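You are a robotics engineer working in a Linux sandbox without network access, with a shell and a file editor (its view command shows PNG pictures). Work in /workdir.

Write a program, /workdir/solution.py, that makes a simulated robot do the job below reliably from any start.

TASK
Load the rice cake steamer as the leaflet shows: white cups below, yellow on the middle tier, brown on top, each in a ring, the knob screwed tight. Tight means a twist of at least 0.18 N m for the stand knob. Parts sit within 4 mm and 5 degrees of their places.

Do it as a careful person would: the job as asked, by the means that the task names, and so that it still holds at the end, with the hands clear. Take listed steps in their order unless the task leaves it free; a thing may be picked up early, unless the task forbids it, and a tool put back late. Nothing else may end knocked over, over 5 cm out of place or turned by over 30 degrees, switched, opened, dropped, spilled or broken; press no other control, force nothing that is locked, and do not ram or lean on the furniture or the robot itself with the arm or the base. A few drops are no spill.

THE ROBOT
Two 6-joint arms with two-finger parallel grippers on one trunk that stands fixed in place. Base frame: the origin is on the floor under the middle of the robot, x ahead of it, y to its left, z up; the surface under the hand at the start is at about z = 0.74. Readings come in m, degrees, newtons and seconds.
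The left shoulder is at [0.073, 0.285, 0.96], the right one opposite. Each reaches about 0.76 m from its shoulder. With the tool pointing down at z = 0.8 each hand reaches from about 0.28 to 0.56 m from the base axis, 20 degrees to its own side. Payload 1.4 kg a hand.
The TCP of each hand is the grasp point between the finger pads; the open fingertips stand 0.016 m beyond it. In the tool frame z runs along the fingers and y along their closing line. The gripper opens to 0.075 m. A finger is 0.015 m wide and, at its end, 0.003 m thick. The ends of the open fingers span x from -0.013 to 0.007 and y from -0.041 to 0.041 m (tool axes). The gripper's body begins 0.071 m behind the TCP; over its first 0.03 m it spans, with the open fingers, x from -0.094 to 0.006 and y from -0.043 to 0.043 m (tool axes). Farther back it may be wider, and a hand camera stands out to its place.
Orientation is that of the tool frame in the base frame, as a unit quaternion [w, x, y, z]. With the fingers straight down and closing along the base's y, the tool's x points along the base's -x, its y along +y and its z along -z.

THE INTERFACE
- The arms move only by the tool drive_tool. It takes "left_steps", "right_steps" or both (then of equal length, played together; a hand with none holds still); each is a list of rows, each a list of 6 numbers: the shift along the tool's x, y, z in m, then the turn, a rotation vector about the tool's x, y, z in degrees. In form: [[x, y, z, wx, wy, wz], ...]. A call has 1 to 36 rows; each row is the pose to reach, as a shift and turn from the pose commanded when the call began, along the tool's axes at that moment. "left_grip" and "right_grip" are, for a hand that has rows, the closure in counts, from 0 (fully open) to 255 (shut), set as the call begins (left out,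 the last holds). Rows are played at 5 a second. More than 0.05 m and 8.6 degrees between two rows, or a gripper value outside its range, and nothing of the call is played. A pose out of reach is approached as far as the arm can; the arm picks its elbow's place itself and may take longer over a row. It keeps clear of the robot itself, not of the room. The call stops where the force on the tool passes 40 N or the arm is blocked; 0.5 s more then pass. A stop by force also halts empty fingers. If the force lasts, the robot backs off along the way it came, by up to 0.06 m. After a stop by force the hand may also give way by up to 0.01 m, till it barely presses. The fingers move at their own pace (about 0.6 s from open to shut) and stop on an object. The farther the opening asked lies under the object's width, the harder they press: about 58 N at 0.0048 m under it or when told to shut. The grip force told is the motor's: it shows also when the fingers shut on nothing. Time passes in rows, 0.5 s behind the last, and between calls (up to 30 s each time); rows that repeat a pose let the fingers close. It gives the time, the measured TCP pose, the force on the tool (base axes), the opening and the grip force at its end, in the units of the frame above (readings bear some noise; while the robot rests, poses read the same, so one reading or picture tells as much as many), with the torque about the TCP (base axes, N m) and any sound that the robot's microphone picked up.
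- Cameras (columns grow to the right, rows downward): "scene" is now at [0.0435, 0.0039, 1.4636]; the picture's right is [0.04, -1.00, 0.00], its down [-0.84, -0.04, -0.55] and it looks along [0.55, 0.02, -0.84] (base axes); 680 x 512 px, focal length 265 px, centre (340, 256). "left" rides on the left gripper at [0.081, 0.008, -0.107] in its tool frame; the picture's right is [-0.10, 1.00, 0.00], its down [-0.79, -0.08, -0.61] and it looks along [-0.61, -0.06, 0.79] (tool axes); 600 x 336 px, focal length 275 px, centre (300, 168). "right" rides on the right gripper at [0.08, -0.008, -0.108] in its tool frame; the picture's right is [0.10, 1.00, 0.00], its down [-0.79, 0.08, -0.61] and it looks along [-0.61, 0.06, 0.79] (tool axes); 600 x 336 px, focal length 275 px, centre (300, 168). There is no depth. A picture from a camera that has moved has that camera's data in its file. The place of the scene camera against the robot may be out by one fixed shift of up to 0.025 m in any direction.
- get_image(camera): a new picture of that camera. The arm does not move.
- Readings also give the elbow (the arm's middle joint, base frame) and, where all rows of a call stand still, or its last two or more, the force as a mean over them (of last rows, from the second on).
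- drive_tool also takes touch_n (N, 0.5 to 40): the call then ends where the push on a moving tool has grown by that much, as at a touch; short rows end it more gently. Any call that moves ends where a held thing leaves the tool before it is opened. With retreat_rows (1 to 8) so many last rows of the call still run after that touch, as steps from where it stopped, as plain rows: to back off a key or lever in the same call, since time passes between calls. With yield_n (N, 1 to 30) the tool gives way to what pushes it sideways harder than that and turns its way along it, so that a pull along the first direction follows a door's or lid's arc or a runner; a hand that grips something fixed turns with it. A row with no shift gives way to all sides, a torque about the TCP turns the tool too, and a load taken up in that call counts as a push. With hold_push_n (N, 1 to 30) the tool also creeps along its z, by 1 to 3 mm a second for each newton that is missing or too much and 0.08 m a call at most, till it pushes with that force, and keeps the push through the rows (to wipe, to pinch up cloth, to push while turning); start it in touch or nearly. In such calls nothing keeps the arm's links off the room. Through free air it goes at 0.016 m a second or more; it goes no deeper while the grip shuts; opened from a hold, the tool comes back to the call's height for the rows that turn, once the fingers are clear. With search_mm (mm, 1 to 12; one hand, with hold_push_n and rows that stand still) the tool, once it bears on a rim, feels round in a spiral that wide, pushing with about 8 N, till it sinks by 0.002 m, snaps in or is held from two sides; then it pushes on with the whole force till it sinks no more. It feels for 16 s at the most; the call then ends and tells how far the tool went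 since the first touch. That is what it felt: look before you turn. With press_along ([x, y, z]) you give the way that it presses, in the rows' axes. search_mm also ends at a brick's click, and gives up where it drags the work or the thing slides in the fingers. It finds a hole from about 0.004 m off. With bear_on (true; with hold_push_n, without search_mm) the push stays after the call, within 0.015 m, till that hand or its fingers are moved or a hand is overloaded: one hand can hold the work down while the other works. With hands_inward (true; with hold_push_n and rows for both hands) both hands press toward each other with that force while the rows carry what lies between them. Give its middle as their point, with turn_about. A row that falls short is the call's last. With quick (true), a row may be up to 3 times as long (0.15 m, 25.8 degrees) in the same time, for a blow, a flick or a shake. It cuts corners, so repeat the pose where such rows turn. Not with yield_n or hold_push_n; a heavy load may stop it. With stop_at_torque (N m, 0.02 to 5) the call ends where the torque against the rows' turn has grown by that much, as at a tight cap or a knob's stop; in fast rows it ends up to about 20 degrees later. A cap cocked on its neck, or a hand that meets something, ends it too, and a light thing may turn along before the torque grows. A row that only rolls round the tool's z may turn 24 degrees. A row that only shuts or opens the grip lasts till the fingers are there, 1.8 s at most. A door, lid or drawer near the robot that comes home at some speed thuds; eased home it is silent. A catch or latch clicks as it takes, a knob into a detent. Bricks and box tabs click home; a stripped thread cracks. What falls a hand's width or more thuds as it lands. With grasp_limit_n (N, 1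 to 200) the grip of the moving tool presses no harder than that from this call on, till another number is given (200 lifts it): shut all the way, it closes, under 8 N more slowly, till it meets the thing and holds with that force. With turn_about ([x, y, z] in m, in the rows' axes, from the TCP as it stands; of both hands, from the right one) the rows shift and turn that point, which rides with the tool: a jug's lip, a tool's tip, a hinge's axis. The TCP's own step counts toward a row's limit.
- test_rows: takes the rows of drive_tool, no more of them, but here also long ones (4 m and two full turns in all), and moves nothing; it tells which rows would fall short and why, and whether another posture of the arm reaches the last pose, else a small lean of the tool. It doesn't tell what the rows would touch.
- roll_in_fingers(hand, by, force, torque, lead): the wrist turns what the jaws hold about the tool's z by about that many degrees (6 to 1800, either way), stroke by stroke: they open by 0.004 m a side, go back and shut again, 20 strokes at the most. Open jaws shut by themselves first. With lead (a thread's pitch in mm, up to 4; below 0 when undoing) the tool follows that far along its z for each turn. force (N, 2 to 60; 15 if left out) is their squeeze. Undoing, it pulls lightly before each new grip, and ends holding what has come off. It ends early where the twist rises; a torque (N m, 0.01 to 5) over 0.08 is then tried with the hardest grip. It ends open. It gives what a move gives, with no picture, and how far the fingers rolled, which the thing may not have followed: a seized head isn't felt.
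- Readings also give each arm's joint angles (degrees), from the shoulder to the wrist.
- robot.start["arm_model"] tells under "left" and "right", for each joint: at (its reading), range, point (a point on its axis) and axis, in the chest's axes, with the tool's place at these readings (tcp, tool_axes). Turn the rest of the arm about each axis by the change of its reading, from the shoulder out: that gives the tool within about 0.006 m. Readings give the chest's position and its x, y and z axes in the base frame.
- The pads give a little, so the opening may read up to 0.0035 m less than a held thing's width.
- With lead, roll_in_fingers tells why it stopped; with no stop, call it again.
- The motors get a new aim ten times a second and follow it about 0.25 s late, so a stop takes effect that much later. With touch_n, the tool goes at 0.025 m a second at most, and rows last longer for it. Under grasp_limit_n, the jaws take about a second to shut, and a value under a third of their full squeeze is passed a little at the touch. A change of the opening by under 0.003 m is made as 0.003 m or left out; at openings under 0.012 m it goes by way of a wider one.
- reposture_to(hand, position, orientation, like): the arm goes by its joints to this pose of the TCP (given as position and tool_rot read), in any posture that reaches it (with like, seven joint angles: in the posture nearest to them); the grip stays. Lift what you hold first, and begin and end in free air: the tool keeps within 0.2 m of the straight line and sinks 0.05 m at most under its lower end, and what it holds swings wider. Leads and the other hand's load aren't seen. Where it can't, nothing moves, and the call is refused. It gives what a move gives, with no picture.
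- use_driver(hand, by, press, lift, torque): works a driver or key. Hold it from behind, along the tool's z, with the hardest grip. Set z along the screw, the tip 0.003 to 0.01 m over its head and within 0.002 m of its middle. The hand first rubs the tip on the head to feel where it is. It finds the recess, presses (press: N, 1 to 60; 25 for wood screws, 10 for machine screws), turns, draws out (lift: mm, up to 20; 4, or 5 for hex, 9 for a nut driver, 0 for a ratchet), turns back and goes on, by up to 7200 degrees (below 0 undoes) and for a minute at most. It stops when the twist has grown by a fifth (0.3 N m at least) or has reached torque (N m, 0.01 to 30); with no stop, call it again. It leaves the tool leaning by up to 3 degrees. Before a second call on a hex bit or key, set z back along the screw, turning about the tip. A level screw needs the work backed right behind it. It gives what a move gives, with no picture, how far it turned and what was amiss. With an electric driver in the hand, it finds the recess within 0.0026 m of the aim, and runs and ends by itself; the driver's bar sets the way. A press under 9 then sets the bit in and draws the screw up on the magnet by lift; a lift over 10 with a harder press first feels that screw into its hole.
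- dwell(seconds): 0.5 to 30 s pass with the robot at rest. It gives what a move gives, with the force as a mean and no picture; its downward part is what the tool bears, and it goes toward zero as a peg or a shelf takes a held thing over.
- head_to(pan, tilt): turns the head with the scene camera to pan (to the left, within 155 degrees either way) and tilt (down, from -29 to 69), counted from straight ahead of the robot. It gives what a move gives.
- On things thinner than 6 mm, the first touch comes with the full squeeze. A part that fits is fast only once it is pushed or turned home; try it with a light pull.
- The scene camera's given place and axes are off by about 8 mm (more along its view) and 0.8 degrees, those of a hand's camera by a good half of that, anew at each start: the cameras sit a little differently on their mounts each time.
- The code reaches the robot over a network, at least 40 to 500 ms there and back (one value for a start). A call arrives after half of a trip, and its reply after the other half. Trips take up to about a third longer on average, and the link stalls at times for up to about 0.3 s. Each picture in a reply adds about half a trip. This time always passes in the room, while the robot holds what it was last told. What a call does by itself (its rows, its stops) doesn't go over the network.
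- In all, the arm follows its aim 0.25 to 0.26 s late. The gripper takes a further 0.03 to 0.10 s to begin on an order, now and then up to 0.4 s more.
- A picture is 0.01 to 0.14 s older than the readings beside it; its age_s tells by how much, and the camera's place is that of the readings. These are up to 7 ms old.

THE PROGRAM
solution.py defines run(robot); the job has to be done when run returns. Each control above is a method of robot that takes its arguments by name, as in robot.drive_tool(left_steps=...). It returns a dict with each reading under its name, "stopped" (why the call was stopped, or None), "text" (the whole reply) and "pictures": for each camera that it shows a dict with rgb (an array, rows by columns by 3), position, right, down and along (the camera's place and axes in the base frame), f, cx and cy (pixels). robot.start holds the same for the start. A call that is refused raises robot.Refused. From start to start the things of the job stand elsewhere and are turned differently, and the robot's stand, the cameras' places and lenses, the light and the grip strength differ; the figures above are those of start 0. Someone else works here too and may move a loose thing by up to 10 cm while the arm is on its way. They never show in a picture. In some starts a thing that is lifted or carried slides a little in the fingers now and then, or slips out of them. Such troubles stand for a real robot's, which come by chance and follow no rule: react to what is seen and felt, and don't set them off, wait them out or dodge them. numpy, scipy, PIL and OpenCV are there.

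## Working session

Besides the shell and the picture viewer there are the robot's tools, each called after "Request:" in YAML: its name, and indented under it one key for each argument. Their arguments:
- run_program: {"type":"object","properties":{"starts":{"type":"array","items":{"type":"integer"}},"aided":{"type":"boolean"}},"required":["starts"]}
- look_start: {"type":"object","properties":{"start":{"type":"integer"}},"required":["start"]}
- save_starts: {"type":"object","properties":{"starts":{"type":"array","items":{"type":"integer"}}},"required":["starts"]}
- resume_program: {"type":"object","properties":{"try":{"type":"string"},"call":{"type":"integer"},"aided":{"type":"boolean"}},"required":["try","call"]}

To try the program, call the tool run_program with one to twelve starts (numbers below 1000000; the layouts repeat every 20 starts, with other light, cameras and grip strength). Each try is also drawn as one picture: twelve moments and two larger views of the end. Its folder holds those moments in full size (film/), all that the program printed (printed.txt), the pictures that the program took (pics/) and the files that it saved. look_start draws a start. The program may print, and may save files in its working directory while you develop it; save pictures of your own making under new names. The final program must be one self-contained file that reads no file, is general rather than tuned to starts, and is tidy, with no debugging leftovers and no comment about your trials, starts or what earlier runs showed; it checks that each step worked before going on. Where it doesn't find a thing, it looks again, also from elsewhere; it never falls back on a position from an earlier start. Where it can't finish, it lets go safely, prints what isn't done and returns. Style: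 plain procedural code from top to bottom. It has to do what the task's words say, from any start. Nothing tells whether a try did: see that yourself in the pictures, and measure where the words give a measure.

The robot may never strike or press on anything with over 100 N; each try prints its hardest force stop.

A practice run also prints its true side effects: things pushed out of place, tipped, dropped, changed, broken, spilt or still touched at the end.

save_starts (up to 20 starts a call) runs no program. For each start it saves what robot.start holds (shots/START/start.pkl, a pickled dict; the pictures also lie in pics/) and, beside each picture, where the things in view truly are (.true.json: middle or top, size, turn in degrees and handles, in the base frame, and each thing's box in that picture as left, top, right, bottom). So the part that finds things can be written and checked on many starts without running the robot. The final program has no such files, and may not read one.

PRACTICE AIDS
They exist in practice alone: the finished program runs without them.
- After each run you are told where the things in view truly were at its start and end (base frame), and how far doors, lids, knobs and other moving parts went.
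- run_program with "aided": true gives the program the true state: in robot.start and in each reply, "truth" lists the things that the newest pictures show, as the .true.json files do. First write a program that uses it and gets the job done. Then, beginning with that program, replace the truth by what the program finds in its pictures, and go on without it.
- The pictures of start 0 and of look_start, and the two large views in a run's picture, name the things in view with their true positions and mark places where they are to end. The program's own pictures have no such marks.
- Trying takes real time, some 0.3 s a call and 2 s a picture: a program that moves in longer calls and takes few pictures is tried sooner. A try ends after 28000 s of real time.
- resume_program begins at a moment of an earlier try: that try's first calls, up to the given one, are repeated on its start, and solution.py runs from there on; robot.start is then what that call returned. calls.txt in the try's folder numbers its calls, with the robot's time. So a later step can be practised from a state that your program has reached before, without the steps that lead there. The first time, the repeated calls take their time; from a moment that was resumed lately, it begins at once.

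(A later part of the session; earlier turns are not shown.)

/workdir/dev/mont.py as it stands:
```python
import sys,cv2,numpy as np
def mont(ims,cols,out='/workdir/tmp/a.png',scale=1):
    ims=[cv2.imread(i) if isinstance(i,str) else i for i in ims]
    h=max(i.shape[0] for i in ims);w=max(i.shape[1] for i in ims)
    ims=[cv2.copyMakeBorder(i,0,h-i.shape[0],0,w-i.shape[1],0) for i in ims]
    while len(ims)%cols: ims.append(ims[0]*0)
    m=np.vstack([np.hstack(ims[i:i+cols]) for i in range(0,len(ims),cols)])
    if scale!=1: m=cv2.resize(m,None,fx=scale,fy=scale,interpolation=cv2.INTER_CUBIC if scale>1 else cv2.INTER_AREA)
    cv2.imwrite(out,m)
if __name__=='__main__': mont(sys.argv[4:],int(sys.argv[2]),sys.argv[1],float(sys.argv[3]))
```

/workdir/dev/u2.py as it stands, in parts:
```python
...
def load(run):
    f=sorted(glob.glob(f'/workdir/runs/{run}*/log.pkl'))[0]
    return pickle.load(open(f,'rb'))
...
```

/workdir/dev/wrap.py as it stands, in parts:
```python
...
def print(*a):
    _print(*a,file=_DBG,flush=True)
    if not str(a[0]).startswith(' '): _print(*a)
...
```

Request:
run_program:
  starts: [177,163,164,165,166,167,168,169,170,180,181,182]
  aided: true

```text
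start 177: the program ran to its end; ended at 970 s after 511 calls; force stops 0; side effects: none; picture: runs/049_start177/film.png
truly, at the start (base frame, m): steamer stand middle [0.515, 0.103, 0.829], turned -90.0 degrees; white batter cup middle [0.395, -0.225, 0.764], turned -67.0 degrees; white batter cup middle [0.367, 0.17, 0.764], turned -31.0 degrees; white batter cup middle [0.59, -0.122, 0.764], turned 90.0 degrees; white batter cup middle [0.59, -0.202, 0.764], turned 90.0 degrees; steamer tier middle [0.57, 0.303, 0.771], turned -70.0 degrees; yellow batter cup middle [0.582, -0.312, 0.764], turned -61.0 degrees; yellow batter cup middle [0.495, -0.282, 0.764], turned 90.0 degrees; yellow batter cup middle [0.495, -0.122, 0.764], turned 90.0 degrees; yellow batter cup middle [0.495, -0.202, 0.764], turned 90.0 degrees; steamer tier middle [0.42, 0.438, 0.771], turned -50.0 degrees; brown batter cup middle [0.346, -0.314, 0.764], turned -78.0 degrees; brown batter cup middle [0.363, -0.048, 0.764], turned 28.0 degrees; brown batter cup middle [0.662, -0.065, 0.764], turned -91.0 degrees; brown batter cup middle [0.368, -0.136, 0.764], turned -98.0 degrees; stand knob middle [0.367, 0.269, 0.762], turned -113.0 degrees
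truly, at the end (base frame, m): steamer stand middle [0.642, 0.04, 0.841], turned -95.0 degrees; white batter cup middle [0.609, -0.002, 0.798], turned -28.0 degrees; white batter cup middle [0.681, -0.006, 0.811], turned -122.0 degrees; white batter cup middle [0.616, 0.071, 0.785], turned 140.0 degrees; steamer tier middle [0.641, 0.04, 0.843], turned -95.0 degrees; yellow batter cup middle [0.608, 0.079, 0.825], turned -57.0 degrees; yellow batter cup middle [0.669, 0.041, 0.85], turned 84.0 degrees; yellow batter cup middle [0.695, 0.242, 0.761], turned -174.0 degrees; yellow batter cup middle [0.371, -0.01, 0.77], turned -109.0 degrees; steamer tier middle [0.42, 0.438, 0.771], turned -50.0 degrees; brown batter cup middle [0.346, -0.314, 0.764], turned -78.0 degrees; brown batter cup middle [0.361, -0.055, 0.764], turned 28.0 degrees; brown batter cup middle [0.659, -0.062, 0.768], turned -92.0 degrees; brown batter cup middle [0.368, -0.136, 0.764], turned -98.0 degrees; stand knob middle [0.367, 0.269, 0.762], turned -113.0 degrees
shift 49 64 level 0 0 [0.515 0.103] aim [0.58  0.103] got [0.575 0.104] ease 0.11
shift 64 84 level 0 0 [0.575 0.104] aim [0.534 0.121] got [0.562 0.109] ease 0.15
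shift 84 98 level 0 0 [0.562 0.109] aim [0.535 0.121] got [0.532 0.122] ease 0.51
shift 268 282 level 0 4 [0.532 0.12 ] aim [0.578 0.075] got [0.572 0.08 ] ease 0.05
shift 282 297 level 0 4 [0.572 0.08 ] aim [0.54  0.112] got [0.533 0.115] ease 0.56
shift 327 342 level 1 0 [0.533 0.115] aim [0.579 0.069] got [0.573 0.073] ease 0.07
shift 342 355 level 1 0 [0.573 0.073] aim [0.528 0.073] got [0.525 0.077] ease 0.44
shift 485 499 level 1 4 [0.525 0.077] aim [0.585 0.052] got [0.629 0.036] ease -9.00
shift 499 499 level 1 4 [0.629 0.036] aim [0.58  0.086] got [0.629 0.036] ease -9.00
shift 499 499 level 1 4 [0.629 0.036] aim [0.58  0.086] got [0.629 0.036] ease -9.00
shift 499 499 level 1 4 [0.629 0.036] aim [0.58  0.086] got [0.629 0.036] ease -9.00
shift 499 499 level 1 4 [0.629 0.036] aim [0.58  0.086] got [0.629 0.036] ease -9.00
shift 499 499 level 1 4 [0.629 0.036] aim [0.58  0.086] got [0.629 0.036] ease -9.00
shift 499 499 level 1 4 [0.629 0.036] aim [0.58  0.086] got [0.629 0.036] ease -9.00
Not done: the top tier, the brown cups, the knob

start 163: the program ran to its end; ended at 1782 s after 859 calls; force stops 0; side effects: none; picture: runs/049_start163/film.png
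truly, at the start (base frame, m): steamer stand middle [0.515, 0.053, 0.829], turned -90.0 degrees; white batter cup middle [0.4, -0.252, 0.764], turned 90.0 degrees; white batter cup middle [0.374, -0.036, 0.764], turned -165.0 degrees; white batter cup middle [0.59, -0.172, 0.764], turned 90.0 degrees; white batter cup middle [0.59, -0.252, 0.764], turned 90.0 degrees; steamer tier middle [0.57, 0.253, 0.771], turned -70.0 degrees; yellow batter cup middle [0.565, -0.342, 0.764], turned -155.0 degrees; yellow batter cup middle [0.49, -0.316, 0.764], turned -174.0 degrees; yellow batter cup middle [0.495, -0.172, 0.764], turned 90.0 degrees; yellow batter cup middle [0.482, -0.246, 0.764], turned -65.0 degrees; steamer tier middle [0.432, 0.486, 0.771], turned 22.0 degrees; brown batter cup middle [0.405, -0.36, 0.764], turned 78.0 degrees; brown batter cup middle [0.495, -0.092, 0.764], turned 90.0 degrees; brown batter cup middle [0.588, -0.08, 0.764], turned -99.0 degrees; brown batter cup middle [0.385, -0.177, 0.764], turned -26.0 degrees; stand knob middle [0.335, 0.23, 0.762], turned -168.0 degrees
truly, at the end (base frame, m): steamer stand middle [0.578, 0.087, 0.829], turned -90.0 degrees; white batter cup middle [0.541, 0.049, 0.785], turned 116.0 degrees; white batter cup middle [0.614, 0.051, 0.785], turned -163.0 degrees; white batter cup middle [0.542, 0.122, 0.785], turned -44.0 degrees; steamer tier middle [0.578, 0.086, 0.831], turned -90.0 degrees; yellow batter cup middle [0.615, 0.049, 0.827], turned -163.0 degrees; yellow batter cup middle [0.543, 0.048, 0.827], turned 104.0 degrees; steamer tier middle [0.578, 0.086, 0.873], turned 3.0 degrees; brown batter cup middle [0.541, 0.12, 0.869], turned 126.0 degrees; brown batter cup middle [0.618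, 0.051, 0.869], turned 110.0 degrees; brown batter cup middle [0.543, 0.046, 0.869], turned -87.0 degrees; brown batter cup middle [0.613, 0.123, 0.869], turned 41.0 degrees; stand knob middle [0.578, 0.087, 0.906], turned 172.0 degrees
shift 41 56 level 0 0 [0.516 0.053] aim [0.581 0.053] got [0.579 0.055] ease -0.04
shift 56 74 level 0 0 [0.579 0.055] aim [0.515 0.082] got [0.508 0.083] ease 0.44
shift 218 232 level 0 4 [0.51  0.084] aim [0.57  0.059] got [0.562 0.062] ease 0.06
shift 257 273 level 0 4 [0.562 0.061] aim [0.517 0.061] got [0.513 0.065] ease 0.54
shift 306 324 level 1 0 [0.512 0.063] aim [0.577 0.063] got [0.57  0.064] ease 0.05
shift 324 339 level 1 0 [0.57  0.064] aim [0.528 0.082] got [0.524 0.085] ease 0.45
shift 515 529 level 1 4 [0.523 0.084] aim [0.588 0.084] got [0.578 0.087] ease 0.45
The steamer is loaded and its knob is tight.

start 164: the program ran to its end; ended at 1123 s after 600 calls; force stops 0; side effects: none; picture: runs/049_start164/film.png
truly, at the start (base frame, m): steamer stand middle [0.369, 0.057, 0.829], turned -89.0 degrees; white batter cup middle [0.254, -0.238, 0.764], turned -167.0 degrees; white batter cup middle [0.216, -0.125, 0.764], turned -122.0 degrees; white batter cup middle [0.447, -0.167, 0.764], turned 91.0 degrees; white batter cup middle [0.48, -0.252, 0.764], turned 161.0 degrees; steamer tier middle [0.421, 0.258, 0.771], turned -69.0 degrees; yellow batter cup middle [0.493, -0.33, 0.764], turned 165.0 degrees; yellow batter cup middle [0.355, -0.328, 0.764], turned 91.0 degrees; yellow batter cup middle [0.352, -0.168, 0.764], turned 91.0 degrees; yellow batter cup middle [0.353, -0.248, 0.764], turned 91.0 degrees; steamer tier middle [0.269, 0.39, 0.771], turned -49.0 degrees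; brown batter cup middle [0.202, -0.358, 0.764], turned -75.0 degrees; brown batter cup middle [0.214, -0.014, 0.764], turned -129.0 degrees; brown batter cup middle [0.486, -0.079, 0.764], turned -134.0 degrees; brown batter cup middle [0.366, -0.416, 0.754], turned 44.0 degrees; stand knob middle [0.277, 0.172, 0.762], turned 102.0 degrees
truly, at the end (base frame, m): steamer stand middle [0.369, 0.057, 0.829], turned -90.0 degrees; white batter cup middle [0.404, 0.021, 0.785], turned 135.0 degrees; steamer tier middle [0.368, 0.057, 0.831], turned -89.0 degrees; steamer tier middle [0.368, 0.057, 0.873], turned -179.0 degrees; brown batter cup middle [0.405, 0.021, 0.869], turned -147.0 degrees; brown batter cup middle [0.33, 0.092, 0.869], turned 74.0 degrees; brown batter cup middle [0.405, 0.093, 0.869], turned -114.0 degrees; brown batter cup middle [0.331, 0.02, 0.869], turned 115.0 degrees; stand knob middle [0.369, 0.057, 0.906], turned -41.0 degrees; green napkin middle [0.538, -0.513, 0.763], its own corners [[0.553, -0.517, 0.741], [0.571, -0.41, 0.741], [0.506, -0.445, 0.754], [0.521, -0.633, 0.741]], 23% lying open
The steamer is loaded and its knob is tight.

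start 165: the program ran to its end; ended at 1472 s after 710 calls; force stops 0; side effects: none; picture: runs/049_start165/film.png
truly, at the start (base frame, m): steamer stand middle [0.451, 0.15, 0.829], turned -91.0 degrees; white batter cup middle [0.332, -0.154, 0.764], turned 89.0 degrees; white batter cup middle [0.404, 0.013, 0.764], turned -102.0 degrees; white batter cup middle [0.523, -0.076, 0.764], turned 89.0 degrees; white batter cup middle [0.509, -0.151, 0.764], turned 149.0 degrees; steamer tier middle [0.508, 0.349, 0.771], turned -71.0 degrees; yellow batter cup middle [0.491, -0.253, 0.764], turned -10.0 degrees; yellow batter cup middle [0.57, -0.265, 0.764], turned -154.0 degrees; yellow batter cup middle [0.428, -0.075, 0.764], turned 89.0 degrees; yellow batter cup middle [0.427, -0.155, 0.764], turned 89.0 degrees; steamer tier middle [0.36, 0.486, 0.771], turned -51.0 degrees; brown batter cup middle [0.364, -0.223, 0.764], turned 90.0 degrees; brown batter cup middle [0.295, 0.106, 0.764], turned -83.0 degrees; brown batter cup middle [0.611, -0.145, 0.76], turned -145.0 degrees; brown batter cup middle [0.299, -0.067, 0.764], turned -127.0 degrees; stand knob middle [0.292, 0.226, 0.762], turned 94.0 degrees
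truly, at the end (base frame, m): steamer stand middle [0.451, 0.149, 0.829], turned -91.0 degrees; steamer tier middle [0.451, 0.15, 0.831], turned -92.0 degrees; yellow batter cup middle [0.414, 0.113, 0.827], turned 115.0 degrees; steamer tier middle [0.451, 0.15, 0.873], turned -94.0 degrees; brown batter cup middle [0.485, 0.111, 0.869], turned 126.0 degrees; brown batter cup middle [0.412, 0.115, 0.869], turned -12.0 degrees; brown batter cup middle [0.49, 0.183, 0.869], turned 95.0 degrees; brown batter cup middle [0.417, 0.189, 0.869], turned -117.0 degrees; stand knob middle [0.451, 0.149, 0.906], turned 81.0 degrees; green napkin middle [0.638, -0.414, 0.763], its own corners [[0.653, -0.417, 0.741], [0.671, -0.31, 0.741], [0.606, -0.345, 0.754], [0.621, -0.533, 0.741]], 23% lying open
The steamer is loaded and its knob is tight.

start 166: the program ran to its end; ended at 1431 s after 728 calls; force stops 0; side effects: none; picture: runs/049_start166/film.png
truly, at the start (base frame, m): steamer stand middle [0.558, 0.196, 0.829], turned -89.0 degrees; white batter cup middle [0.365, -0.102, 0.764], turned -8.0 degrees; white batter cup middle [0.342, 0.149, 0.764], turned 39.0 degrees; white batter cup middle [0.576, -0.017, 0.764], turned 90.0 degrees; white batter cup middle [0.576, -0.097, 0.764], turned 90.0 degrees; steamer tier middle [0.555, 0.408, 0.771], turned -70.0 degrees; yellow batter cup middle [0.629, -0.19, 0.764], turned -142.0 degrees; yellow batter cup middle [0.463, -0.201, 0.764], turned 177.0 degrees; yellow batter cup middle [0.454, -0.271, 0.754], turned 82.0 degrees; yellow batter cup middle [0.501, -0.132, 0.764], turned 178.0 degrees; steamer tier middle [0.405, 0.542, 0.771], turned -50.0 degrees; brown batter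 cup middle [0.353, -0.169, 0.764], turned -11.0 degrees; brown batter cup middle [0.43, 0.057, 0.764], turned -156.0 degrees; brown batter cup middle [0.636, 0.047, 0.764], turned 100.0 degrees; brown batter cup middle [0.39, -0.034, 0.764], turned -168.0 degrees; stand knob middle [0.336, 0.216, 0.762], turned 36.0 degrees
truly, at the end (base frame, m): steamer stand middle [0.559, 0.196, 0.829], turned -89.0 degrees; white batter cup middle [0.521, 0.159, 0.785], turned 140.0 degrees; steamer tier middle [0.558, 0.196, 0.831], turned -90.0 degrees; yellow batter cup middle [0.52, 0.16, 0.827], turned 72.0 degrees; steamer tier middle [0.558, 0.196, 0.873], turned -88.0 degrees; brown batter cup middle [0.593, 0.235, 0.869], turned 64.0 degrees; brown batter cup middle [0.521, 0.159, 0.869], turned -110.0 degrees; brown batter cup middle [0.519, 0.232, 0.869], turned 100.0 degrees; brown batter cup middle [0.595, 0.162, 0.869], turned -167.0 degrees; stand knob middle [0.559, 0.196, 0.906], turned 14.0 degrees
The steamer is loaded and its knob is tight.

start 167: the program ran to its end; ended at 1291 s after 627 calls; force stops 0; side effects: none; picture: runs/049_start167/film.png
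truly, at the start (base frame, m): steamer stand middle [0.418, 0.158, 0.829], turned -90.0 degrees; white batter cup middle [0.302, -0.147, 0.764], turned 90.0 degrees; white batter cup middle [0.256, 0.081, 0.764], turned -1.0 degrees; white batter cup middle [0.492, -0.068, 0.764], turned 90.0 degrees; white batter cup middle [0.492, -0.148, 0.764], turned 90.0 degrees; steamer tier middle [0.474, 0.357, 0.771], turned -70.0 degrees; yellow batter cup middle [0.474, -0.236, 0.764], turned -161.0 degrees; yellow batter cup middle [0.397, -0.227, 0.764], turned 90.0 degrees; yellow batter cup middle [0.397, -0.067, 0.764], turned 90.0 degrees; yellow batter cup middle [0.397, -0.147, 0.764], turned 90.0 degrees; steamer tier middle [0.324, 0.493, 0.771], turned -50.0 degrees; brown batter cup middle [0.276, -0.219, 0.764], turned -139.0 degrees; brown batter cup middle [0.255, 0.162, 0.764], turned 141.0 degrees; brown batter cup middle [0.492, 0.012, 0.764], turned 90.0 degrees; brown batter cup middle [0.283, -0.075, 0.764], turned -5.0 degrees; stand knob middle [0.256, 0.332, 0.762], turned -179.0 degrees
truly, at the end (base frame, m): steamer stand middle [0.417, 0.158, 0.829], turned -90.0 degrees; steamer tier middle [0.417, 0.158, 0.831], turned -92.0 degrees; yellow batter cup middle [0.378, 0.124, 0.827], turned 78.0 degrees; steamer tier middle [0.417, 0.158, 0.873], turned -92.0 degrees; brown batter cup middle [0.452, 0.121, 0.869], turned -112.0 degrees; brown batter cup middle [0.381, 0.197, 0.869], turned 167.0 degrees; brown batter cup middle [0.454, 0.193, 0.869], turned 100.0 degrees; brown batter cup middle [0.378, 0.124, 0.869], turned 71.0 degrees; stand knob middle [0.417, 0.158, 0.906], turned 62.0 degrees; green napkin middle [0.588, -0.413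, 0.763], its own corners [[0.603, -0.417, 0.741], [0.621, -0.31, 0.741], [0.556, -0.345, 0.754], [0.571, -0.533, 0.741]], 23% lying open
The steamer is loaded and its knob is tight.

start 168: the program ran to its end; ended at 1161 s after 584 calls; force stops 0; side effects: none; picture: runs/049_start168/film.png
truly, at the start (base frame, m): steamer stand middle [0.415, 0.053, 0.829], turned -90.0 degrees; white batter cup middle [0.249, -0.264, 0.764], turned 155.0 degrees; white batter cup middle [0.269, 0.084, 0.764], turned -131.0 degrees; white batter cup middle [0.49, -0.172, 0.764], turned 90.0 degrees; white batter cup middle [0.49, -0.252, 0.764], turned 90.0 degrees; steamer tier middle [0.47, 0.253, 0.771], turned -70.0 degrees; yellow batter cup middle [0.49, -0.332, 0.764], turned 90.0 degrees; yellow batter cup middle [0.371, -0.347, 0.764], turned -22.0 degrees; yellow batter cup middle [0.395, -0.172, 0.764], turned 90.0 degrees; yellow batter cup middle [0.326, -0.259, 0.764], turned 87.0 degrees; steamer tier middle [0.32, 0.388, 0.771], turned -50.0 degrees; brown batter cup middle [0.299, -0.358, 0.764], turned -6.0 degrees; brown batter cup middle [0.398, -0.104, 0.764], turned -84.0 degrees; brown batter cup middle [0.58, -0.289, 0.759], turned -39.0 degrees; brown batter cup middle [0.3, -0.172, 0.764], turned 90.0 degrees; stand knob middle [0.267, 0.009, 0.762], turned 44.0 degrees
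truly, at the end (base frame, m): steamer stand middle [0.415, 0.053, 0.829], turned -90.0 degrees; white batter cup middle [0.377, 0.018, 0.785], turned -172.0 degrees; white batter cup middle [0.45, 0.017, 0.785], turned 70.0 degrees; steamer tier middle [0.414, 0.053, 0.831], turned -91.0 degrees; yellow batter cup middle [0.449, 0.016, 0.827], turned 65.0 degrees; steamer tier middle [0.415, 0.054, 0.873], turned -91.0 degrees; brown batter cup middle [0.376, 0.019, 0.869], turned 53.0 degrees; brown batter cup middle [0.451, 0.09, 0.869], turned -3.0 degrees; brown batter cup middle [0.378, 0.092, 0.869], turned -38.0 degrees; brown batter cup middle [0.45, 0.018, 0.869], turned 117.0 degrees; stand knob middle [0.415, 0.053, 0.906], turned 44.0 degrees; green napkin middle [0.588, -0.514, 0.763], its own corners [[0.603, -0.517, 0.741], [0.621, -0.41, 0.741], [0.556, -0.445, 0.754], [0.571, -0.633, 0.741]], 23% lying open
The steamer is loaded and its knob is tight.

start 169: the program ran to its end; ended at 1288 s after 590 calls; force stops 0; side effects: none; picture: runs/049_start169/film.png
truly, at the start (base frame, m): steamer stand middle [0.365, 0.053, 0.829], turned -90.0 degrees; white batter cup middle [0.195, -0.241, 0.764], turned -41.0 degrees; white batter cup middle [0.266, -0.127, 0.764], turned 143.0 degrees; white batter cup middle [0.458, -0.175, 0.764], turned 128.0 degrees; white batter cup middle [0.44, -0.252, 0.764], turned 90.0 degrees; steamer tier middle [0.42, 0.253, 0.771], turned -70.0 degrees; yellow batter cup middle [0.418, -0.336, 0.764], turned 19.0 degrees; yellow batter cup middle [0.345, -0.332, 0.764], turned 90.0 degrees; yellow batter cup middle [0.345, -0.172, 0.764], turned 90.0 degrees; yellow batter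 cup middle [0.37, -0.263, 0.764], turned 17.0 degrees; steamer tier middle [0.27, 0.388, 0.771], turned -50.0 degrees; brown batter cup middle [0.272, -0.344, 0.764], turned -129.0 degrees; brown batter cup middle [0.376, -0.096, 0.764], turned 157.0 degrees; brown batter cup middle [0.471, -0.078, 0.764], turned 62.0 degrees; brown batter cup middle [0.369, -0.414, 0.754], turned -97.0 degrees; stand knob middle [0.222, 0.066, 0.762], turned 74.0 degrees
truly, at the end (base frame, m): steamer stand middle [0.363, 0.054, 0.829], turned -92.0 degrees; white batter cup middle [0.397, 0.016, 0.785], turned 78.0 degrees; steamer tier middle [0.363, 0.055, 0.873], turned -86.0 degrees; steamer tier middle [0.362, 0.054, 0.831], turned 177.0 degrees; brown batter cup middle [0.322, 0.089, 0.869], turned 63.0 degrees; brown batter cup middle [0.4, 0.021, 0.869], turned 157.0 degrees; brown batter cup middle [0.321, 0.014, 0.877], turned 100.0 degrees; brown batter cup middle [0.396, 0.094, 0.869], turned -23.0 degrees; stand knob middle [0.363, 0.054, 0.906], turned -20.0 degrees; green napkin middle [0.538, -0.514, 0.763], its own corners [[0.553, -0.517, 0.741], [0.571, -0.41, 0.741], [0.506, -0.445, 0.754], [0.521, -0.633, 0.741]], 23% lying open
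The steamer is loaded and its knob is tight.

start 170: the program ran to its end; ended at 1230 s after 621 calls; force stops 0; side effects: none; picture: runs/049_start170/film.png
truly, at the start (base frame, m): steamer stand middle [0.468, 0.062, 0.829], turned -90.0 degrees; white batter cup middle [0.323, -0.234, 0.764], turned -136.0 degrees; white batter cup middle [0.322, -0.046, 0.764], turned -31.0 degrees; white batter cup middle [0.542, -0.163, 0.764], turned 90.0 degrees; white batter cup middle [0.552, -0.25, 0.764], turned -142.0 degrees; steamer tier middle [0.524, 0.262, 0.771], turned -70.0 degrees; yellow batter cup middle [0.541, -0.323, 0.764], turned 90.0 degrees; yellow batter cup middle [0.431, -0.317, 0.764], turned 0.0 degrees; yellow batter cup middle [0.447, -0.163, 0.764], turned 90.0 degrees; yellow batter cup middle [0.466, -0.228, 0.764], turned -16.0 degrees; steamer tier middle [0.375, 0.398, 0.771], turned -50.0 degrees; brown batter cup middle [0.351, -0.322, 0.764], turned 90.0 degrees; brown batter cup middle [0.296, -0.145, 0.764], turned 143.0 degrees; brown batter cup middle [0.632, -0.282, 0.759], turned 108.0 degrees; brown batter cup middle [0.435, -0.431, 0.754], turned -5.0 degrees; stand knob middle [0.304, 0.125, 0.762], turned -64.0 degrees
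truly, at the end (base frame, m): steamer stand middle [0.466, 0.068, 0.829], turned -153.0 degrees; white batter cup middle [0.451, 0.019, 0.785], turned 25.0 degrees; steamer tier middle [0.465, 0.068, 0.873], turned -152.0 degrees; yellow batter cup middle [0.414, 0.083, 0.827], turned -16.0 degrees; yellow batter cup middle [0.45, 0.019, 0.827], turned 8.0 degrees; steamer tier middle [0.465, 0.068, 0.831], turned 118.0 degrees; brown batter cup middle [0.414, 0.083, 0.869], turned 73.0 degrees; brown batter cup middle [0.515, 0.053, 0.869], turned 148.0 degrees; brown batter cup middle [0.449, 0.019, 0.869], turned 135.0 degrees; brown batter cup middle [0.48, 0.117, 0.869], turned -54.0 degrees; stand knob middle [0.466, 0.068, 0.906], turned -159.0 degrees
The steamer is loaded and its knob is tight.

start 180: the program ran to its end; ended at 1586 s after 780 calls; force stops 0; side effects: none; picture: runs/049_start180/film.png
truly, at the start (base frame, m): steamer stand middle [0.515, -0.005, 0.829], turned -89.0 degrees; white batter cup middle [0.414, -0.318, 0.764], turned -163.0 degrees; white batter cup middle [0.489, -0.157, 0.764], turned 21.0 degrees; white batter cup middle [0.594, -0.228, 0.764], turned 91.0 degrees; white batter cup middle [0.596, -0.308, 0.764], turned 91.0 degrees; steamer tier middle [0.566, 0.197, 0.771], turned -69.0 degrees; yellow batter cup middle [0.598, -0.416, 0.764], turned -60.0 degrees; yellow batter cup middle [0.514, -0.414, 0.764], turned 53.0 degrees; yellow batter cup middle [0.517, -0.234, 0.764], turned 30.0 degrees; yellow batter cup middle [0.501, -0.31, 0.764], turned 91.0 degrees; steamer tier middle [0.42, 0.411, 0.771], turned -5.0 degrees; brown batter cup middle [0.365, -0.409, 0.764],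 turned 99.0 degrees; brown batter cup middle [0.37, 0.029, 0.764], turned 85.0 degrees; brown batter cup middle [0.593, -0.148, 0.764], turned 91.0 degrees; brown batter cup middle [0.37, -0.235, 0.764], turned -164.0 degrees; stand knob middle [0.351, -0.075, 0.762], turned 66.0 degrees
truly, at the end (base frame, m): steamer stand middle [0.514, -0.006, 0.829], turned -91.0 degrees; white batter cup middle [0.55, -0.042, 0.785], turned 173.0 degrees; white batter cup middle [0.476, -0.042, 0.785], turned 40.0 degrees; white batter cup middle [0.478, 0.032, 0.785], turned -22.0 degrees; steamer tier middle [0.514, -0.005, 0.873], turned -89.0 degrees; yellow batter cup middle [0.476, 0.031, 0.827], turned 61.0 degrees; yellow batter cup middle [0.552, -0.041, 0.827], turned 86.0 degrees; yellow batter cup middle [0.477, -0.041, 0.827], turned 124.0 degrees; steamer tier middle [0.514, -0.005, 0.831], turned -89.0 degrees; brown batter cup middle [0.477, -0.042, 0.869], turned 151.0 degrees; brown batter cup middle [0.475, 0.032, 0.869], turned 68.0 degrees; brown batter cup middle [0.549, 0.033, 0.869], turned 117.0 degrees; brown batter cup middle [0.55, -0.04, 0.869], turned -140.0 degrees; stand knob middle [0.514, -0.006, 0.906], turned 52.0 degrees
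The steamer is loaded and its knob is tight.

start 181: the program ran to its end; ended at 1764 s after 752 calls; force stops 0; side effects: none; picture: runs/049_start181/film.png
truly, at the start (base frame, m): steamer stand middle [0.534, 0.192, 0.829], turned -2.0 degrees; white batter cup middle [0.34, -0.09, 0.764], turned 8.0 degrees; white batter cup middle [0.365, 0.047, 0.764], turned 32.0 degrees; white batter cup middle [0.604, -0.035, 0.764], turned 171.0 degrees; white batter cup middle [0.642, -0.143, 0.764], turned 18.0 degrees; steamer tier middle [0.559, 0.404, 0.771], turned -69.0 degrees; yellow batter cup middle [0.427, -0.208, 0.764], turned -5.0 degrees; yellow batter cup middle [0.496, -0.183, 0.764], turned 91.0 degrees; yellow batter cup middle [0.509, -0.032, 0.764], turned 171.0 degrees; yellow batter cup middle [0.495, -0.103, 0.764], turned 91.0 degrees; steamer tier middle [0.406, 0.536, 0.771], turned -49.0 degrees; brown batter cup middle [0.342, -0.184, 0.764], turned 18.0 degrees; brown batter cup middle [0.363, 0.167, 0.764], turned 152.0 degrees; brown batter cup middle [0.561, 0.059, 0.764], turned -44.0 degrees; brown batter cup middle [0.398, -0.025, 0.764], turned 91.0 degrees; stand knob middle [0.375, 0.311, 0.762], turned 157.0 degrees
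truly, at the end (base frame, m): steamer stand middle [0.534, 0.193, 0.829], turned -2.0 degrees; white batter cup middle [0.571, 0.155, 0.785], turned 27.0 degrees; white batter cup middle [0.495, 0.156, 0.785], turned 13.0 degrees; steamer tier middle [0.534, 0.193, 0.831], turned -92.0 degrees; yellow batter cup middle [0.495, 0.158, 0.827], turned 139.0 degrees; steamer tier middle [0.534, 0.193, 0.873], turned -92.0 degrees; brown batter cup middle [0.568, 0.156, 0.869], turned 31.0 degrees; brown batter cup middle [0.495, 0.158, 0.869], turned 172.0 degrees; brown batter cup middle [0.497, 0.232, 0.869], turned -95.0 degrees; brown batter cup middle [0.57, 0.229, 0.869], turned 142.0 degrees; stand knob middle [0.534, 0.193, 0.906], turned 112.0 degrees
The steamer is loaded and its knob is tight.

start 182: the program ran to its end; ended at 1422 s after 710 calls; force stops 0; side effects: none; picture: runs/049_start182/film.png
truly, at the start (base frame, m): steamer stand middle [0.365, 0.053, 0.829], turned -90.0 degrees; white batter cup middle [0.232, -0.249, 0.764], turned -62.0 degrees; white batter cup middle [0.224, 0.08, 0.764], turned -98.0 degrees; white batter cup middle [0.44, -0.172, 0.764], turned 90.0 degrees; white batter cup middle [0.446, -0.275, 0.764], turned -169.0 degrees; steamer tier middle [0.42, 0.253, 0.771], turned -70.0 degrees; yellow batter cup middle [0.472, -0.363, 0.764], turned -91.0 degrees; yellow batter cup middle [0.345, -0.332, 0.764], turned 90.0 degrees; yellow batter cup middle [0.344, -0.404, 0.754], turned 22.0 degrees; yellow batter cup middle [0.348, -0.228, 0.764], turned 132.0 degrees; steamer tier middle [0.27, 0.388, 0.771], turned -50.0 degrees; brown batter cup middle [0.213, -0.367, 0.764], turned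 -13.0 degrees; brown batter cup middle [0.316, -0.118, 0.764], turned 178.0 degrees; brown batter cup middle [0.47, -0.093, 0.764], turned 175.0 degrees; brown batter cup middle [0.21, -0.167, 0.764], turned -144.0 degrees; stand knob middle [0.236, 0.182, 0.762], turned -102.0 degrees
truly, at the end (base frame, m): steamer stand middle [0.365, 0.053, 0.829], turned -90.0 degrees; white batter cup middle [0.4, 0.016, 0.785], turned -175.0 degrees; steamer tier middle [0.364, 0.053, 0.831], turned -91.0 degrees; steamer tier middle [0.364, 0.053, 0.873], turned -178.0 degrees; brown batter cup middle [0.328, 0.014, 0.869], turned 23.0 degrees; brown batter cup middle [0.398, 0.091, 0.869], turned -125.0 degrees; brown batter cup middle [0.401, 0.019, 0.869], turned -176.0 degrees; brown batter cup middle [0.325, 0.087, 0.869], turned -16.0 degrees; stand knob middle [0.365, 0.053, 0.906], turned -82.0 degrees; green napkin middle [0.538, -0.514, 0.763], its own corners [[0.553, -0.517, 0.741], [0.571, -0.41, 0.741], [0.506, -0.445, 0.754], [0.521, -0.633, 0.741]], 23% lying open
The steamer is loaded and its knob is tight.
```

```bash
cd /workdir; F='trim True\|sink\|see_top True\|see_again  True\|stops so far'; grep -v "$F" runs/049_start169/debug.txt | sed -n '/STEP fill_rings/,$p' | tail -70 | cut -c1-170
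```

```text
 STEP fill_rings t=423 call 193
  [193] plan_stroke (array([28.8143, 10.    ,  0.    ]), array([-106.1857,   10.    ,    0.    ])) (0.0s)
  [193] plan_move right yellow [ 0.368 -0.262  0.778] take [15.  5.] leave [93.  5.] ring 2 (0.3s)
  [209] see_again held True 0.72 [-0.1  0.1 -0.3] lean 1.0
  [219] check_ring True 0.72 [-0.2 -0.3 -1.8] lean 3.2 (0.1s)
  [219] plan_stroke (array([28.3398, 10.    ,  0.    ]), array([-106.6602,   10.    ,    0.    ])) (0.0s)
  [219] plan_move right yellow [ 0.417 -0.338  0.779] take [-6. 15.] leave [49. 15.] ring 1 (0.3s)
  [233] see_again held True 0.57 [-0.1  0.4 -0.2] lean 1.3
  [240] check_ring True 0.50 [-0.2  1.  -4.1] lean 2.8 (0.1s)
  [240] plan_stroke (array([28.2754, 10.    ,  0.    ]), array([-106.7246,   10.    ,    0.    ])) (0.0s)
  [240] plan_move right yellow [ 0.344 -0.334  0.779] take [-7. 20.] leave [50. 20.] ring 3 (0.2s)
  [253] see_again held True 0.60 [ 0.3  1.1 -2. ] lean 0.6
  [259] check_ring True 0.66 [ 0.9  0.3 -4.2] lean 1.2 (0.1s)
  [259] plan_stroke (array([28.447, 10.   ,  0.   ]), array([-106.553,   10.   ,    0.   ])) (0.0s)
  [259] plan_move right yellow [ 0.345 -0.174  0.777] take [24.  5.] leave [-32.   5.] ring 0 (0.1s)
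  [272] see_again held True 0.60 [-0.1  0.3  0. ] lean 1.8
  [280] check_ring True 0.70 [-0.4 -1.4 -1.9] lean 1.4 (0.1s)
  [285] check_ring None 0.67 [-0.3 -0.3  0.5] lean 1.2 (0.1s)
  [285] check_ring True 0.72 [ 0.1 -0.9 -4.4] lean 0.9 (0.1s)
  [285] check_ring True 0.65 [-0.9 -0.5  0.9] lean 4.4 (0.0s)
  [285] check_ring True 0.57 [-0.8 -0.2  0.4] lean 4.4 (0.0s)
  [288] check_ring True 0.67 [-0.1 -0.4 -1.8] lean 2.0 (0.1s)
  [288] fill_rings True (9.7s)
 STEP add_tier t=622 call 288
  [288] plan_stroke (array([28.611, 10.   ,  0.   ]), array([-106.389,   10.   ,    0.   ])) (0.0s)
  [288] plan_tier left [0.421 0.254 0.753] take [-7. 10.] leave [-31.  10.] (0.1s)
  [298] straight True off [4.4 1.  4.6] room 46.3 (0.0s)
  [301] see_again held True 14.00 [ 0.  -0.5  0.1] lean 0.8
  [308] see_again held True 14.00 [-0.  0. -0.] lean 1.7
  [308] feel_for_post True (0.3s)
  [317] slide_down True (0.1s)
 STEP fill_rings t=675 call 317
  [317] plan_stroke (array([28.6319, 10.    ,  0.    ]), array([-106.3681,   10.    ,    0.    ])) (0.0s)
  [317] plan_move right brown [ 0.468 -0.081  0.778] take [28.  5.] leave [50.  5.] ring 2 (0.3s)
  [332] see_again held True 0.50 [-0.7 -0.  -0.8] lean 1.9
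  [339] check_ring True 0.58 [-0.2 -1.1 -2. ] lean 0.8 (0.1s)
  [339] plan_stroke (array([28.4572, 10.    ,  0.    ]), array([-106.5428,   10.    ,    0.    ])) (0.0s)
  [339] plan_move right brown [ 0.376 -0.099  0.777] take [ 2. 10.] leave [-2. 10.] ring 3 (0.2s)
  [353] see_again held True 0.58 [ 0.1  0.1 -0.6] lean 2.2
  [361] check_ring True 0.61 [-0.3 -1.2 -1. ] lean 1.6 (0.1s)
  [361] plan_stroke (array([28.4643, 10.    ,  0.    ]), array([-106.5357,   10.    ,    0.    ])) (0.0s)
  [361] plan_move right brown [ 0.369 -0.419  0.77 ] take [-21.  20.] leave [49. 20.] ring 0 (0.1s)
  [376] see_again held True 0.59 [0.  0.4 0.2] lean 2.4
  [382] check_ring True 0.64 [-0.5 -0.9 -0.9] lean 0.1 (0.1s)
  [382] plan_stroke (array([28.3428, 10.    ,  0.    ]), array([-106.6572,   10.    ,    0.    ])) (0.0s)
  [382] plan_move right brown [ 0.27  -0.343  0.777] take [-64.  15.] leave [123.  15.] ring 1 (0.1s)
  [397] see_again held True 0.69 [-0.6  0.6 -0.5] lean 1.7
  [406] check_ring True 0.63 [-0.8 -1.1 -0.4] lean 0.7 (0.1s)
  [412] check_ring True 0.74 [-0.3 -0.4  0. ] lean 0.5 (0.1s)
  [412] check_ring True 0.64 [-0.4  0.  -0.3] lean 1.5 (0.0s)
  [412] check_ring True 0.64 [-0.6 -1.  -0.9] lean 1.1 (0.0s)
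  [412] check_ring None 0.62 [-0.7 -1.2  0.1] lean 1.4 (0.0s)
  [416] check_ring True 0.59 [ 0.2 -0.8 -3.4] lean 2.1 (0.1s)
  [416] fill_rings True (7.7s)
 STEP fit_knob t=880 call 416
  [416] plan_stroke (array([28.7598, 10.    ,  0.    ]), array([-106.2402,   10.    ,    0.    ])) (0.0s)
  [416] plan_stroke (array([28.7598, 10.    ,  0.    ]), array([-106.2402,   10.    ,    0.    ])) (0.0s)
  [416] plan_stroke (array([116.832,  10.   ,   0.   ]), array([-18.168,  10.   ,   0.   ])) (0.0s)
  [416] plan_move left knob [0.221 0.067 0.775] take [-78. -25.] leave [-136.  -25.] ring post (0.2s)
  [429] see_again held True 0.44 [-0.3 -0.1 -0.3] lean 3.1
  [437] see_again held True 0.39 [ 0.1 -0.2  1. ] lean 6.1
  [440] see_again held True 0.42 [-0.1  0.4  0.8] lean 2.6
  [447] see_again held True 0.42 [ 0.2 -0.  -1.1] lean 1.8
  [447] feel_for_post True (1.5s)
  [447] plan_stroke (array([29.0139, 10.    ,  0.    ]), array([-105.9861,   10.    ,    0.    ])) (0.0s)
  [565] drive_tool stopped in row 7 (left hand): the torque grew by the amount asked; the commanded pose is now the measured one ['stopped in row 7 (left hand): the torqu
  [582] tighten 0.52 (0.1s)
  [585] screw_down 0.52 (0.8s)
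  [588] knob_is_home True (0.1s)
The steamer is loaded and its knob is tight.
```

View /workdir/runs/049_start169/film.png

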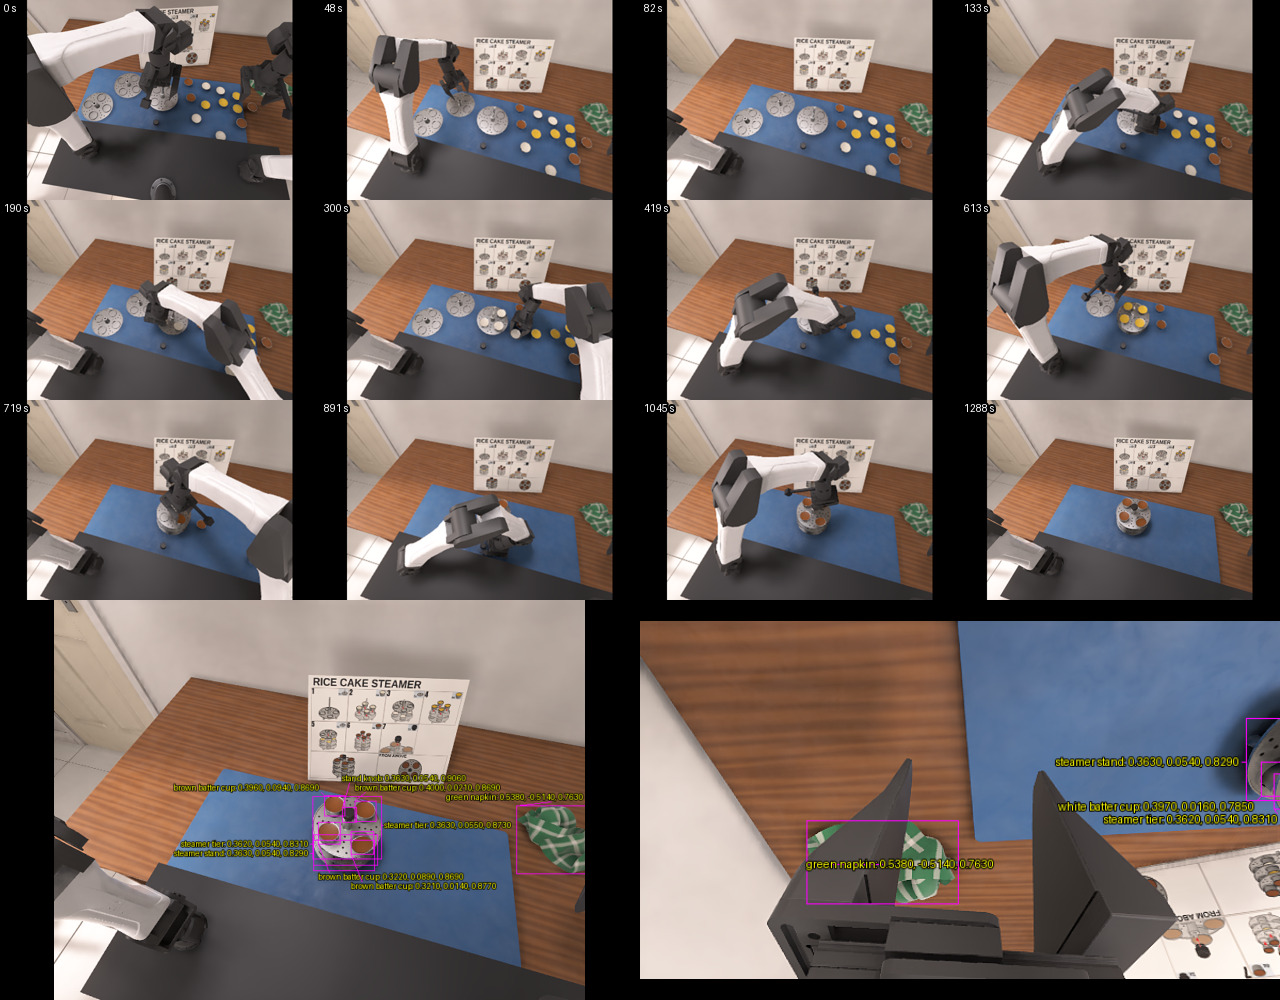

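```bash
cd /workdir/dev; cat tr.py | head -30; python3 - <<'E'
from u2 import *
L=load('049_start169');log=L['log']
last=None
for i,c in enumerate(log):
    if i<395: continue
    T=[t for t in c[2].get('truth',[]) if t['name']=='brown batter cup' and t['centre'][0]<0.35 and t['centre'][1]<0.04]
    s=[(t['centre'],t.get('tilt')) for t in T]
    if s and s!=last: print(i,c[0],s);last=s
E
```

```text
# tr.py run from to : per call, what moved
from u2 import *
L=load(sys.argv[1]);last={}
for i,(n,k,r,st) in enumerate(L['log']):
    T={(t['name'],tuple(t['centre']),t.get('tilt',0)) for t in r.get('truth',[])}
    new=[t for t in T if t not in last and not any(t[0]==u[0] and np.linalg.norm(np.subtract(t[1],u[1]))<0.0018 and abs(t[2]-u[2])<2 for u in last)]
    last=dict.fromkeys([u for u in last if not any(u[0]==t[0] and np.linalg.norm(np.subtract(t[1],u[1]))<0.02 for t in new)]+new)
    if int(sys.argv[2])<=i+1<=int(sys.argv[3]) and n!='dwell' and (new or len(sys.argv)>4):
        h='left' if 'left_steps' in k or k.get('hand')=='left' else 'right'
        print(i+1,n[:5],h[0],len(k.get(h+'_steps',[])),r.get('time_s'),r.get(h+'_position'),r.get(h+'_opening'),r.get(h+'_finger_force'),[(t[0].replace(' batter cup',''),t[1],t[2]) for t in new],[l for l in r['text'].split('\n') if 'heard' in l or 'stopped' in l][:1])
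395 dwell [([0.327, 0.016, 0.869], 0)]
400 drive_tool [([0.327, 0.016, 0.87], 1)]
401 drive_tool [([0.327, 0.016, 0.869], 0)]
416 drive_tool [([0.324, 0.016, 0.877], 59)]
458 drive_tool [([0.324, 0.017, 0.877], 59)]
459 drive_tool [([0.324, 0.016, 0.877], 59)]
473 drive_tool [([0.324, 0.017, 0.877], 59)]
474 drive_tool [([0.323, 0.017, 0.877], 59)]
509 drive_tool [([0.323, 0.017, 0.878], 60)]
510 drive_tool [([0.323, 0.017, 0.877], 59)]
515 drive_tool [([0.323, 0.017, 0.877], 60)]
521 drive_tool [([0.323, 0.017, 0.877], 59)]
522 drive_tool [([0.323, 0.017, 0.877], 60)]
523 drive_tool [([0.323, 0.017, 0.878], 60)]
524 drive_tool [([0.324, 0.012, 0.877], 60)]
564 drive_tool [([0.321, 0.014, 0.877], 60)]
```

```bash
cd /workdir/dev; python3 tr.py 049_start169 400 432 all | cut -c1-250; ls ../runs/049_start169/pics | sed -n '/^4[01]/p' | head -20;  python3 - <<'E'
from u2 import *
L=load('049_start169');log=L['log']
for i in range(403,424):
    n,k,r,st=log[i]
    print(i+1,n,{a:(len(b) if a.endswith('steps') else b) for a,b in k.items()},r.get('left_position'),r.get('right_position'),r.get('right_wrist_force'),list(r.get('pictures',{})))
E
```

```text
400 drive r 5 847.9 [0.3311, 0.0887, 0.8959] 0.0461 15.9 [] []
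401 drive r 7 850.2 [0.3297, 0.0872, 0.8818] 0.0461 16.3 [('brown', (0.328, 0.089, 0.868), 1), ('brown', (0.4, 0.015, 0.87), 1)] []
402 drive r 4 851.9 [0.3295, 0.0868, 0.8819] 0.0621 0.0 [] []
403 drive r 8 854.3 [0.3297, 0.0857, 0.927] 0.0621 0.0 [] []
406 get_i r 0 None None None None [] []
407 drive r 19 862.6 [0.2932, -0.2935, 0.9824] 0.0621 0.0 [] []
408 drive r 8 865.1 [0.2512, -0.3666, 0.9865] 0.0621 0.0 [] []
409 drive l 18 869.6 [0.3834, 0.16, 0.9486] 0.075 0.1 [] []
410 drive l 7 871.9 [0.3496, 0.0592, 0.9443] 0.075 0.1 [] []
412 get_i r 0 None None None None [] []
413 drive l 12 877.3 [0.3204, 0.0884, 0.9482] 0.075 0.0 [] []
416 get_i r 0 None None None None [] []
417 drive l 22 886.4 [0.2262, 0.0711, 0.8252] 0.052 0.2 [('brown', (0.324, 0.085, 0.869), 0), ('brown', (0.324, 0.016, 0.877), 59), ('brown', (0.397, 0.093, 0.869), 0), ('brown', (0.405, 0.02, 0.869), 0)] []
419 get_i r 0 None None None None [] []
420 drive l 8 891.2 [0.2243, 0.0729, 0.7762] 0.052 0.0 [] []
422 get_i r 0 None None None None [] []
423 drive l 1 894.4 [0.2246, 0.073, 0.7764] 0.052 0.2 [] []
424 drive l 2 896.5 [0.2245, 0.0732, 0.7766] 0.0283 34.8 [] []
425 drive l 2 897.8 [0.2245, 0.0732, 0.7766] 0.0283 34.9 [] []
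426 drive l 8 900.3 [0.2264, 0.0741, 0.821] 0.0283 35.2 [('stand knob', (0.222, 0.065, 0.807), 0)] []
427 drive l 21 905.8 [0.3719, 0.0647, 0.9581] 0.0283 35.0 [('stand knob', (0.363, 0.054, 0.944), 0)] []
429 get_i r 0 None None None None [] []
430 drive l 6 910.0 [0.3724, 0.0619, 0.946] 0.0283 34.8 [('stand knob', (0.365, 0.054, 0.932), 2)] []
431 drive l 5 911.9 [0.3728, 0.063, 0.9455] 0.0283 34.3 [] []
432 drive l 5 913.8 [0.3731, 0.0636, 0.9464] 0.0283 34.5 [] []
402_right.json
402_right.png
411_right.json
411_right.png
414_right.json
414_right.png
417_right.json
417_right.png
404 dwell {'seconds': 0.5} [0.0883, 0.4991, 0.9925] [0.3296, 0.0853, 0.9275] [-3.2, -4.2, -0.2] []
405 dwell {'seconds': 0.5} [0.0883, 0.4991, 0.9925] [0.3296, 0.0853, 0.9275] [-2.4, -3.8, -1.9] []
406 get_image {'camera': 'right'} None None None ['right']
407 drive_tool {'right_steps': 19} [0.0883, 0.499, 0.9925] [0.2932, -0.2935, 0.9824] [1.4, 0.9, 0.3] []
408 drive_tool {'right_steps': 8} [0.0883, 0.499, 0.9925] [0.2512, -0.3666, 0.9865] [2.0, -0.1, 1.0] []
409 drive_tool {'left_steps': 18, 'left_grip': 0} [0.3834, 0.16, 0.9486] [0.2506, -0.3669, 0.9863] [0.5, -0.1, 0.3] []
410 drive_tool {'left_steps': 7, 'left_grip': 0} [0.3496, 0.0592, 0.9443] [0.2504, -0.367, 0.9863] [1.7, -1.1, 0.6] []
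411 dwell {'seconds': 0.5} [0.3497, 0.0591, 0.9444] [0.2504, -0.367, 0.9863] [1.8, 0.3, -0.1] []
412 get_image {'camera': 'left'} None None None ['left']
413 drive_tool {'left_steps': 12, 'left_grip': 0} [0.3204, 0.0884, 0.9482] [0.2501, -0.3671, 0.9862] [1.5, 0.4, 0.5] []
414 dwell {'seconds': 0.5} [0.3204, 0.0886, 0.9482] [0.2501, -0.3671, 0.9862] [1.3, 0.2, 0.4] []
415 dwell {'seconds': 0.5} [0.3203, 0.0887, 0.9482] [0.25, -0.367, 0.9863] [0.3, 0.1, 0.8] []
416 get_image {'camera': 'left'} None None None ['left']
417 drive_tool {'left_steps': 22, 'left_grip': 78} [0.2262, 0.0711, 0.8252] [0.2497, -0.3671, 0.9862] [1.0, -0.6, 0.3] []
418 dwell {'seconds': 0.5} [0.2262, 0.071, 0.8252] [0.2496, -0.3671, 0.9862] [0.8, -0.2, -0.9] []
419 get_image {'camera': 'left'} None None None ['left']
420 drive_tool {'left_steps': 8} [0.2243, 0.0729, 0.7762] [0.2495, -0.3672, 0.9862] [0.6, -0.1, 0.9] []
421 dwell {'seconds': 0.5} [0.2243, 0.0729, 0.7762] [0.2493, -0.3672, 0.986] [1.2, 0.4, 0.5] []
422 get_image {'camera': 'left'} None None None ['left']
423 drive_tool {'left_steps': 1} [0.2246, 0.073, 0.7764] [0.2493, -0.3672, 0.986] [1.2, 0.3, 0.7] []
424 drive_tool {'left_steps': 2, 'grasp_limit_n': 40, 'left_grip': 255} [0.2245, 0.0732, 0.7766] [0.2492, -0.3672, 0.986] [1.1, -0.9, 0.3] []
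```

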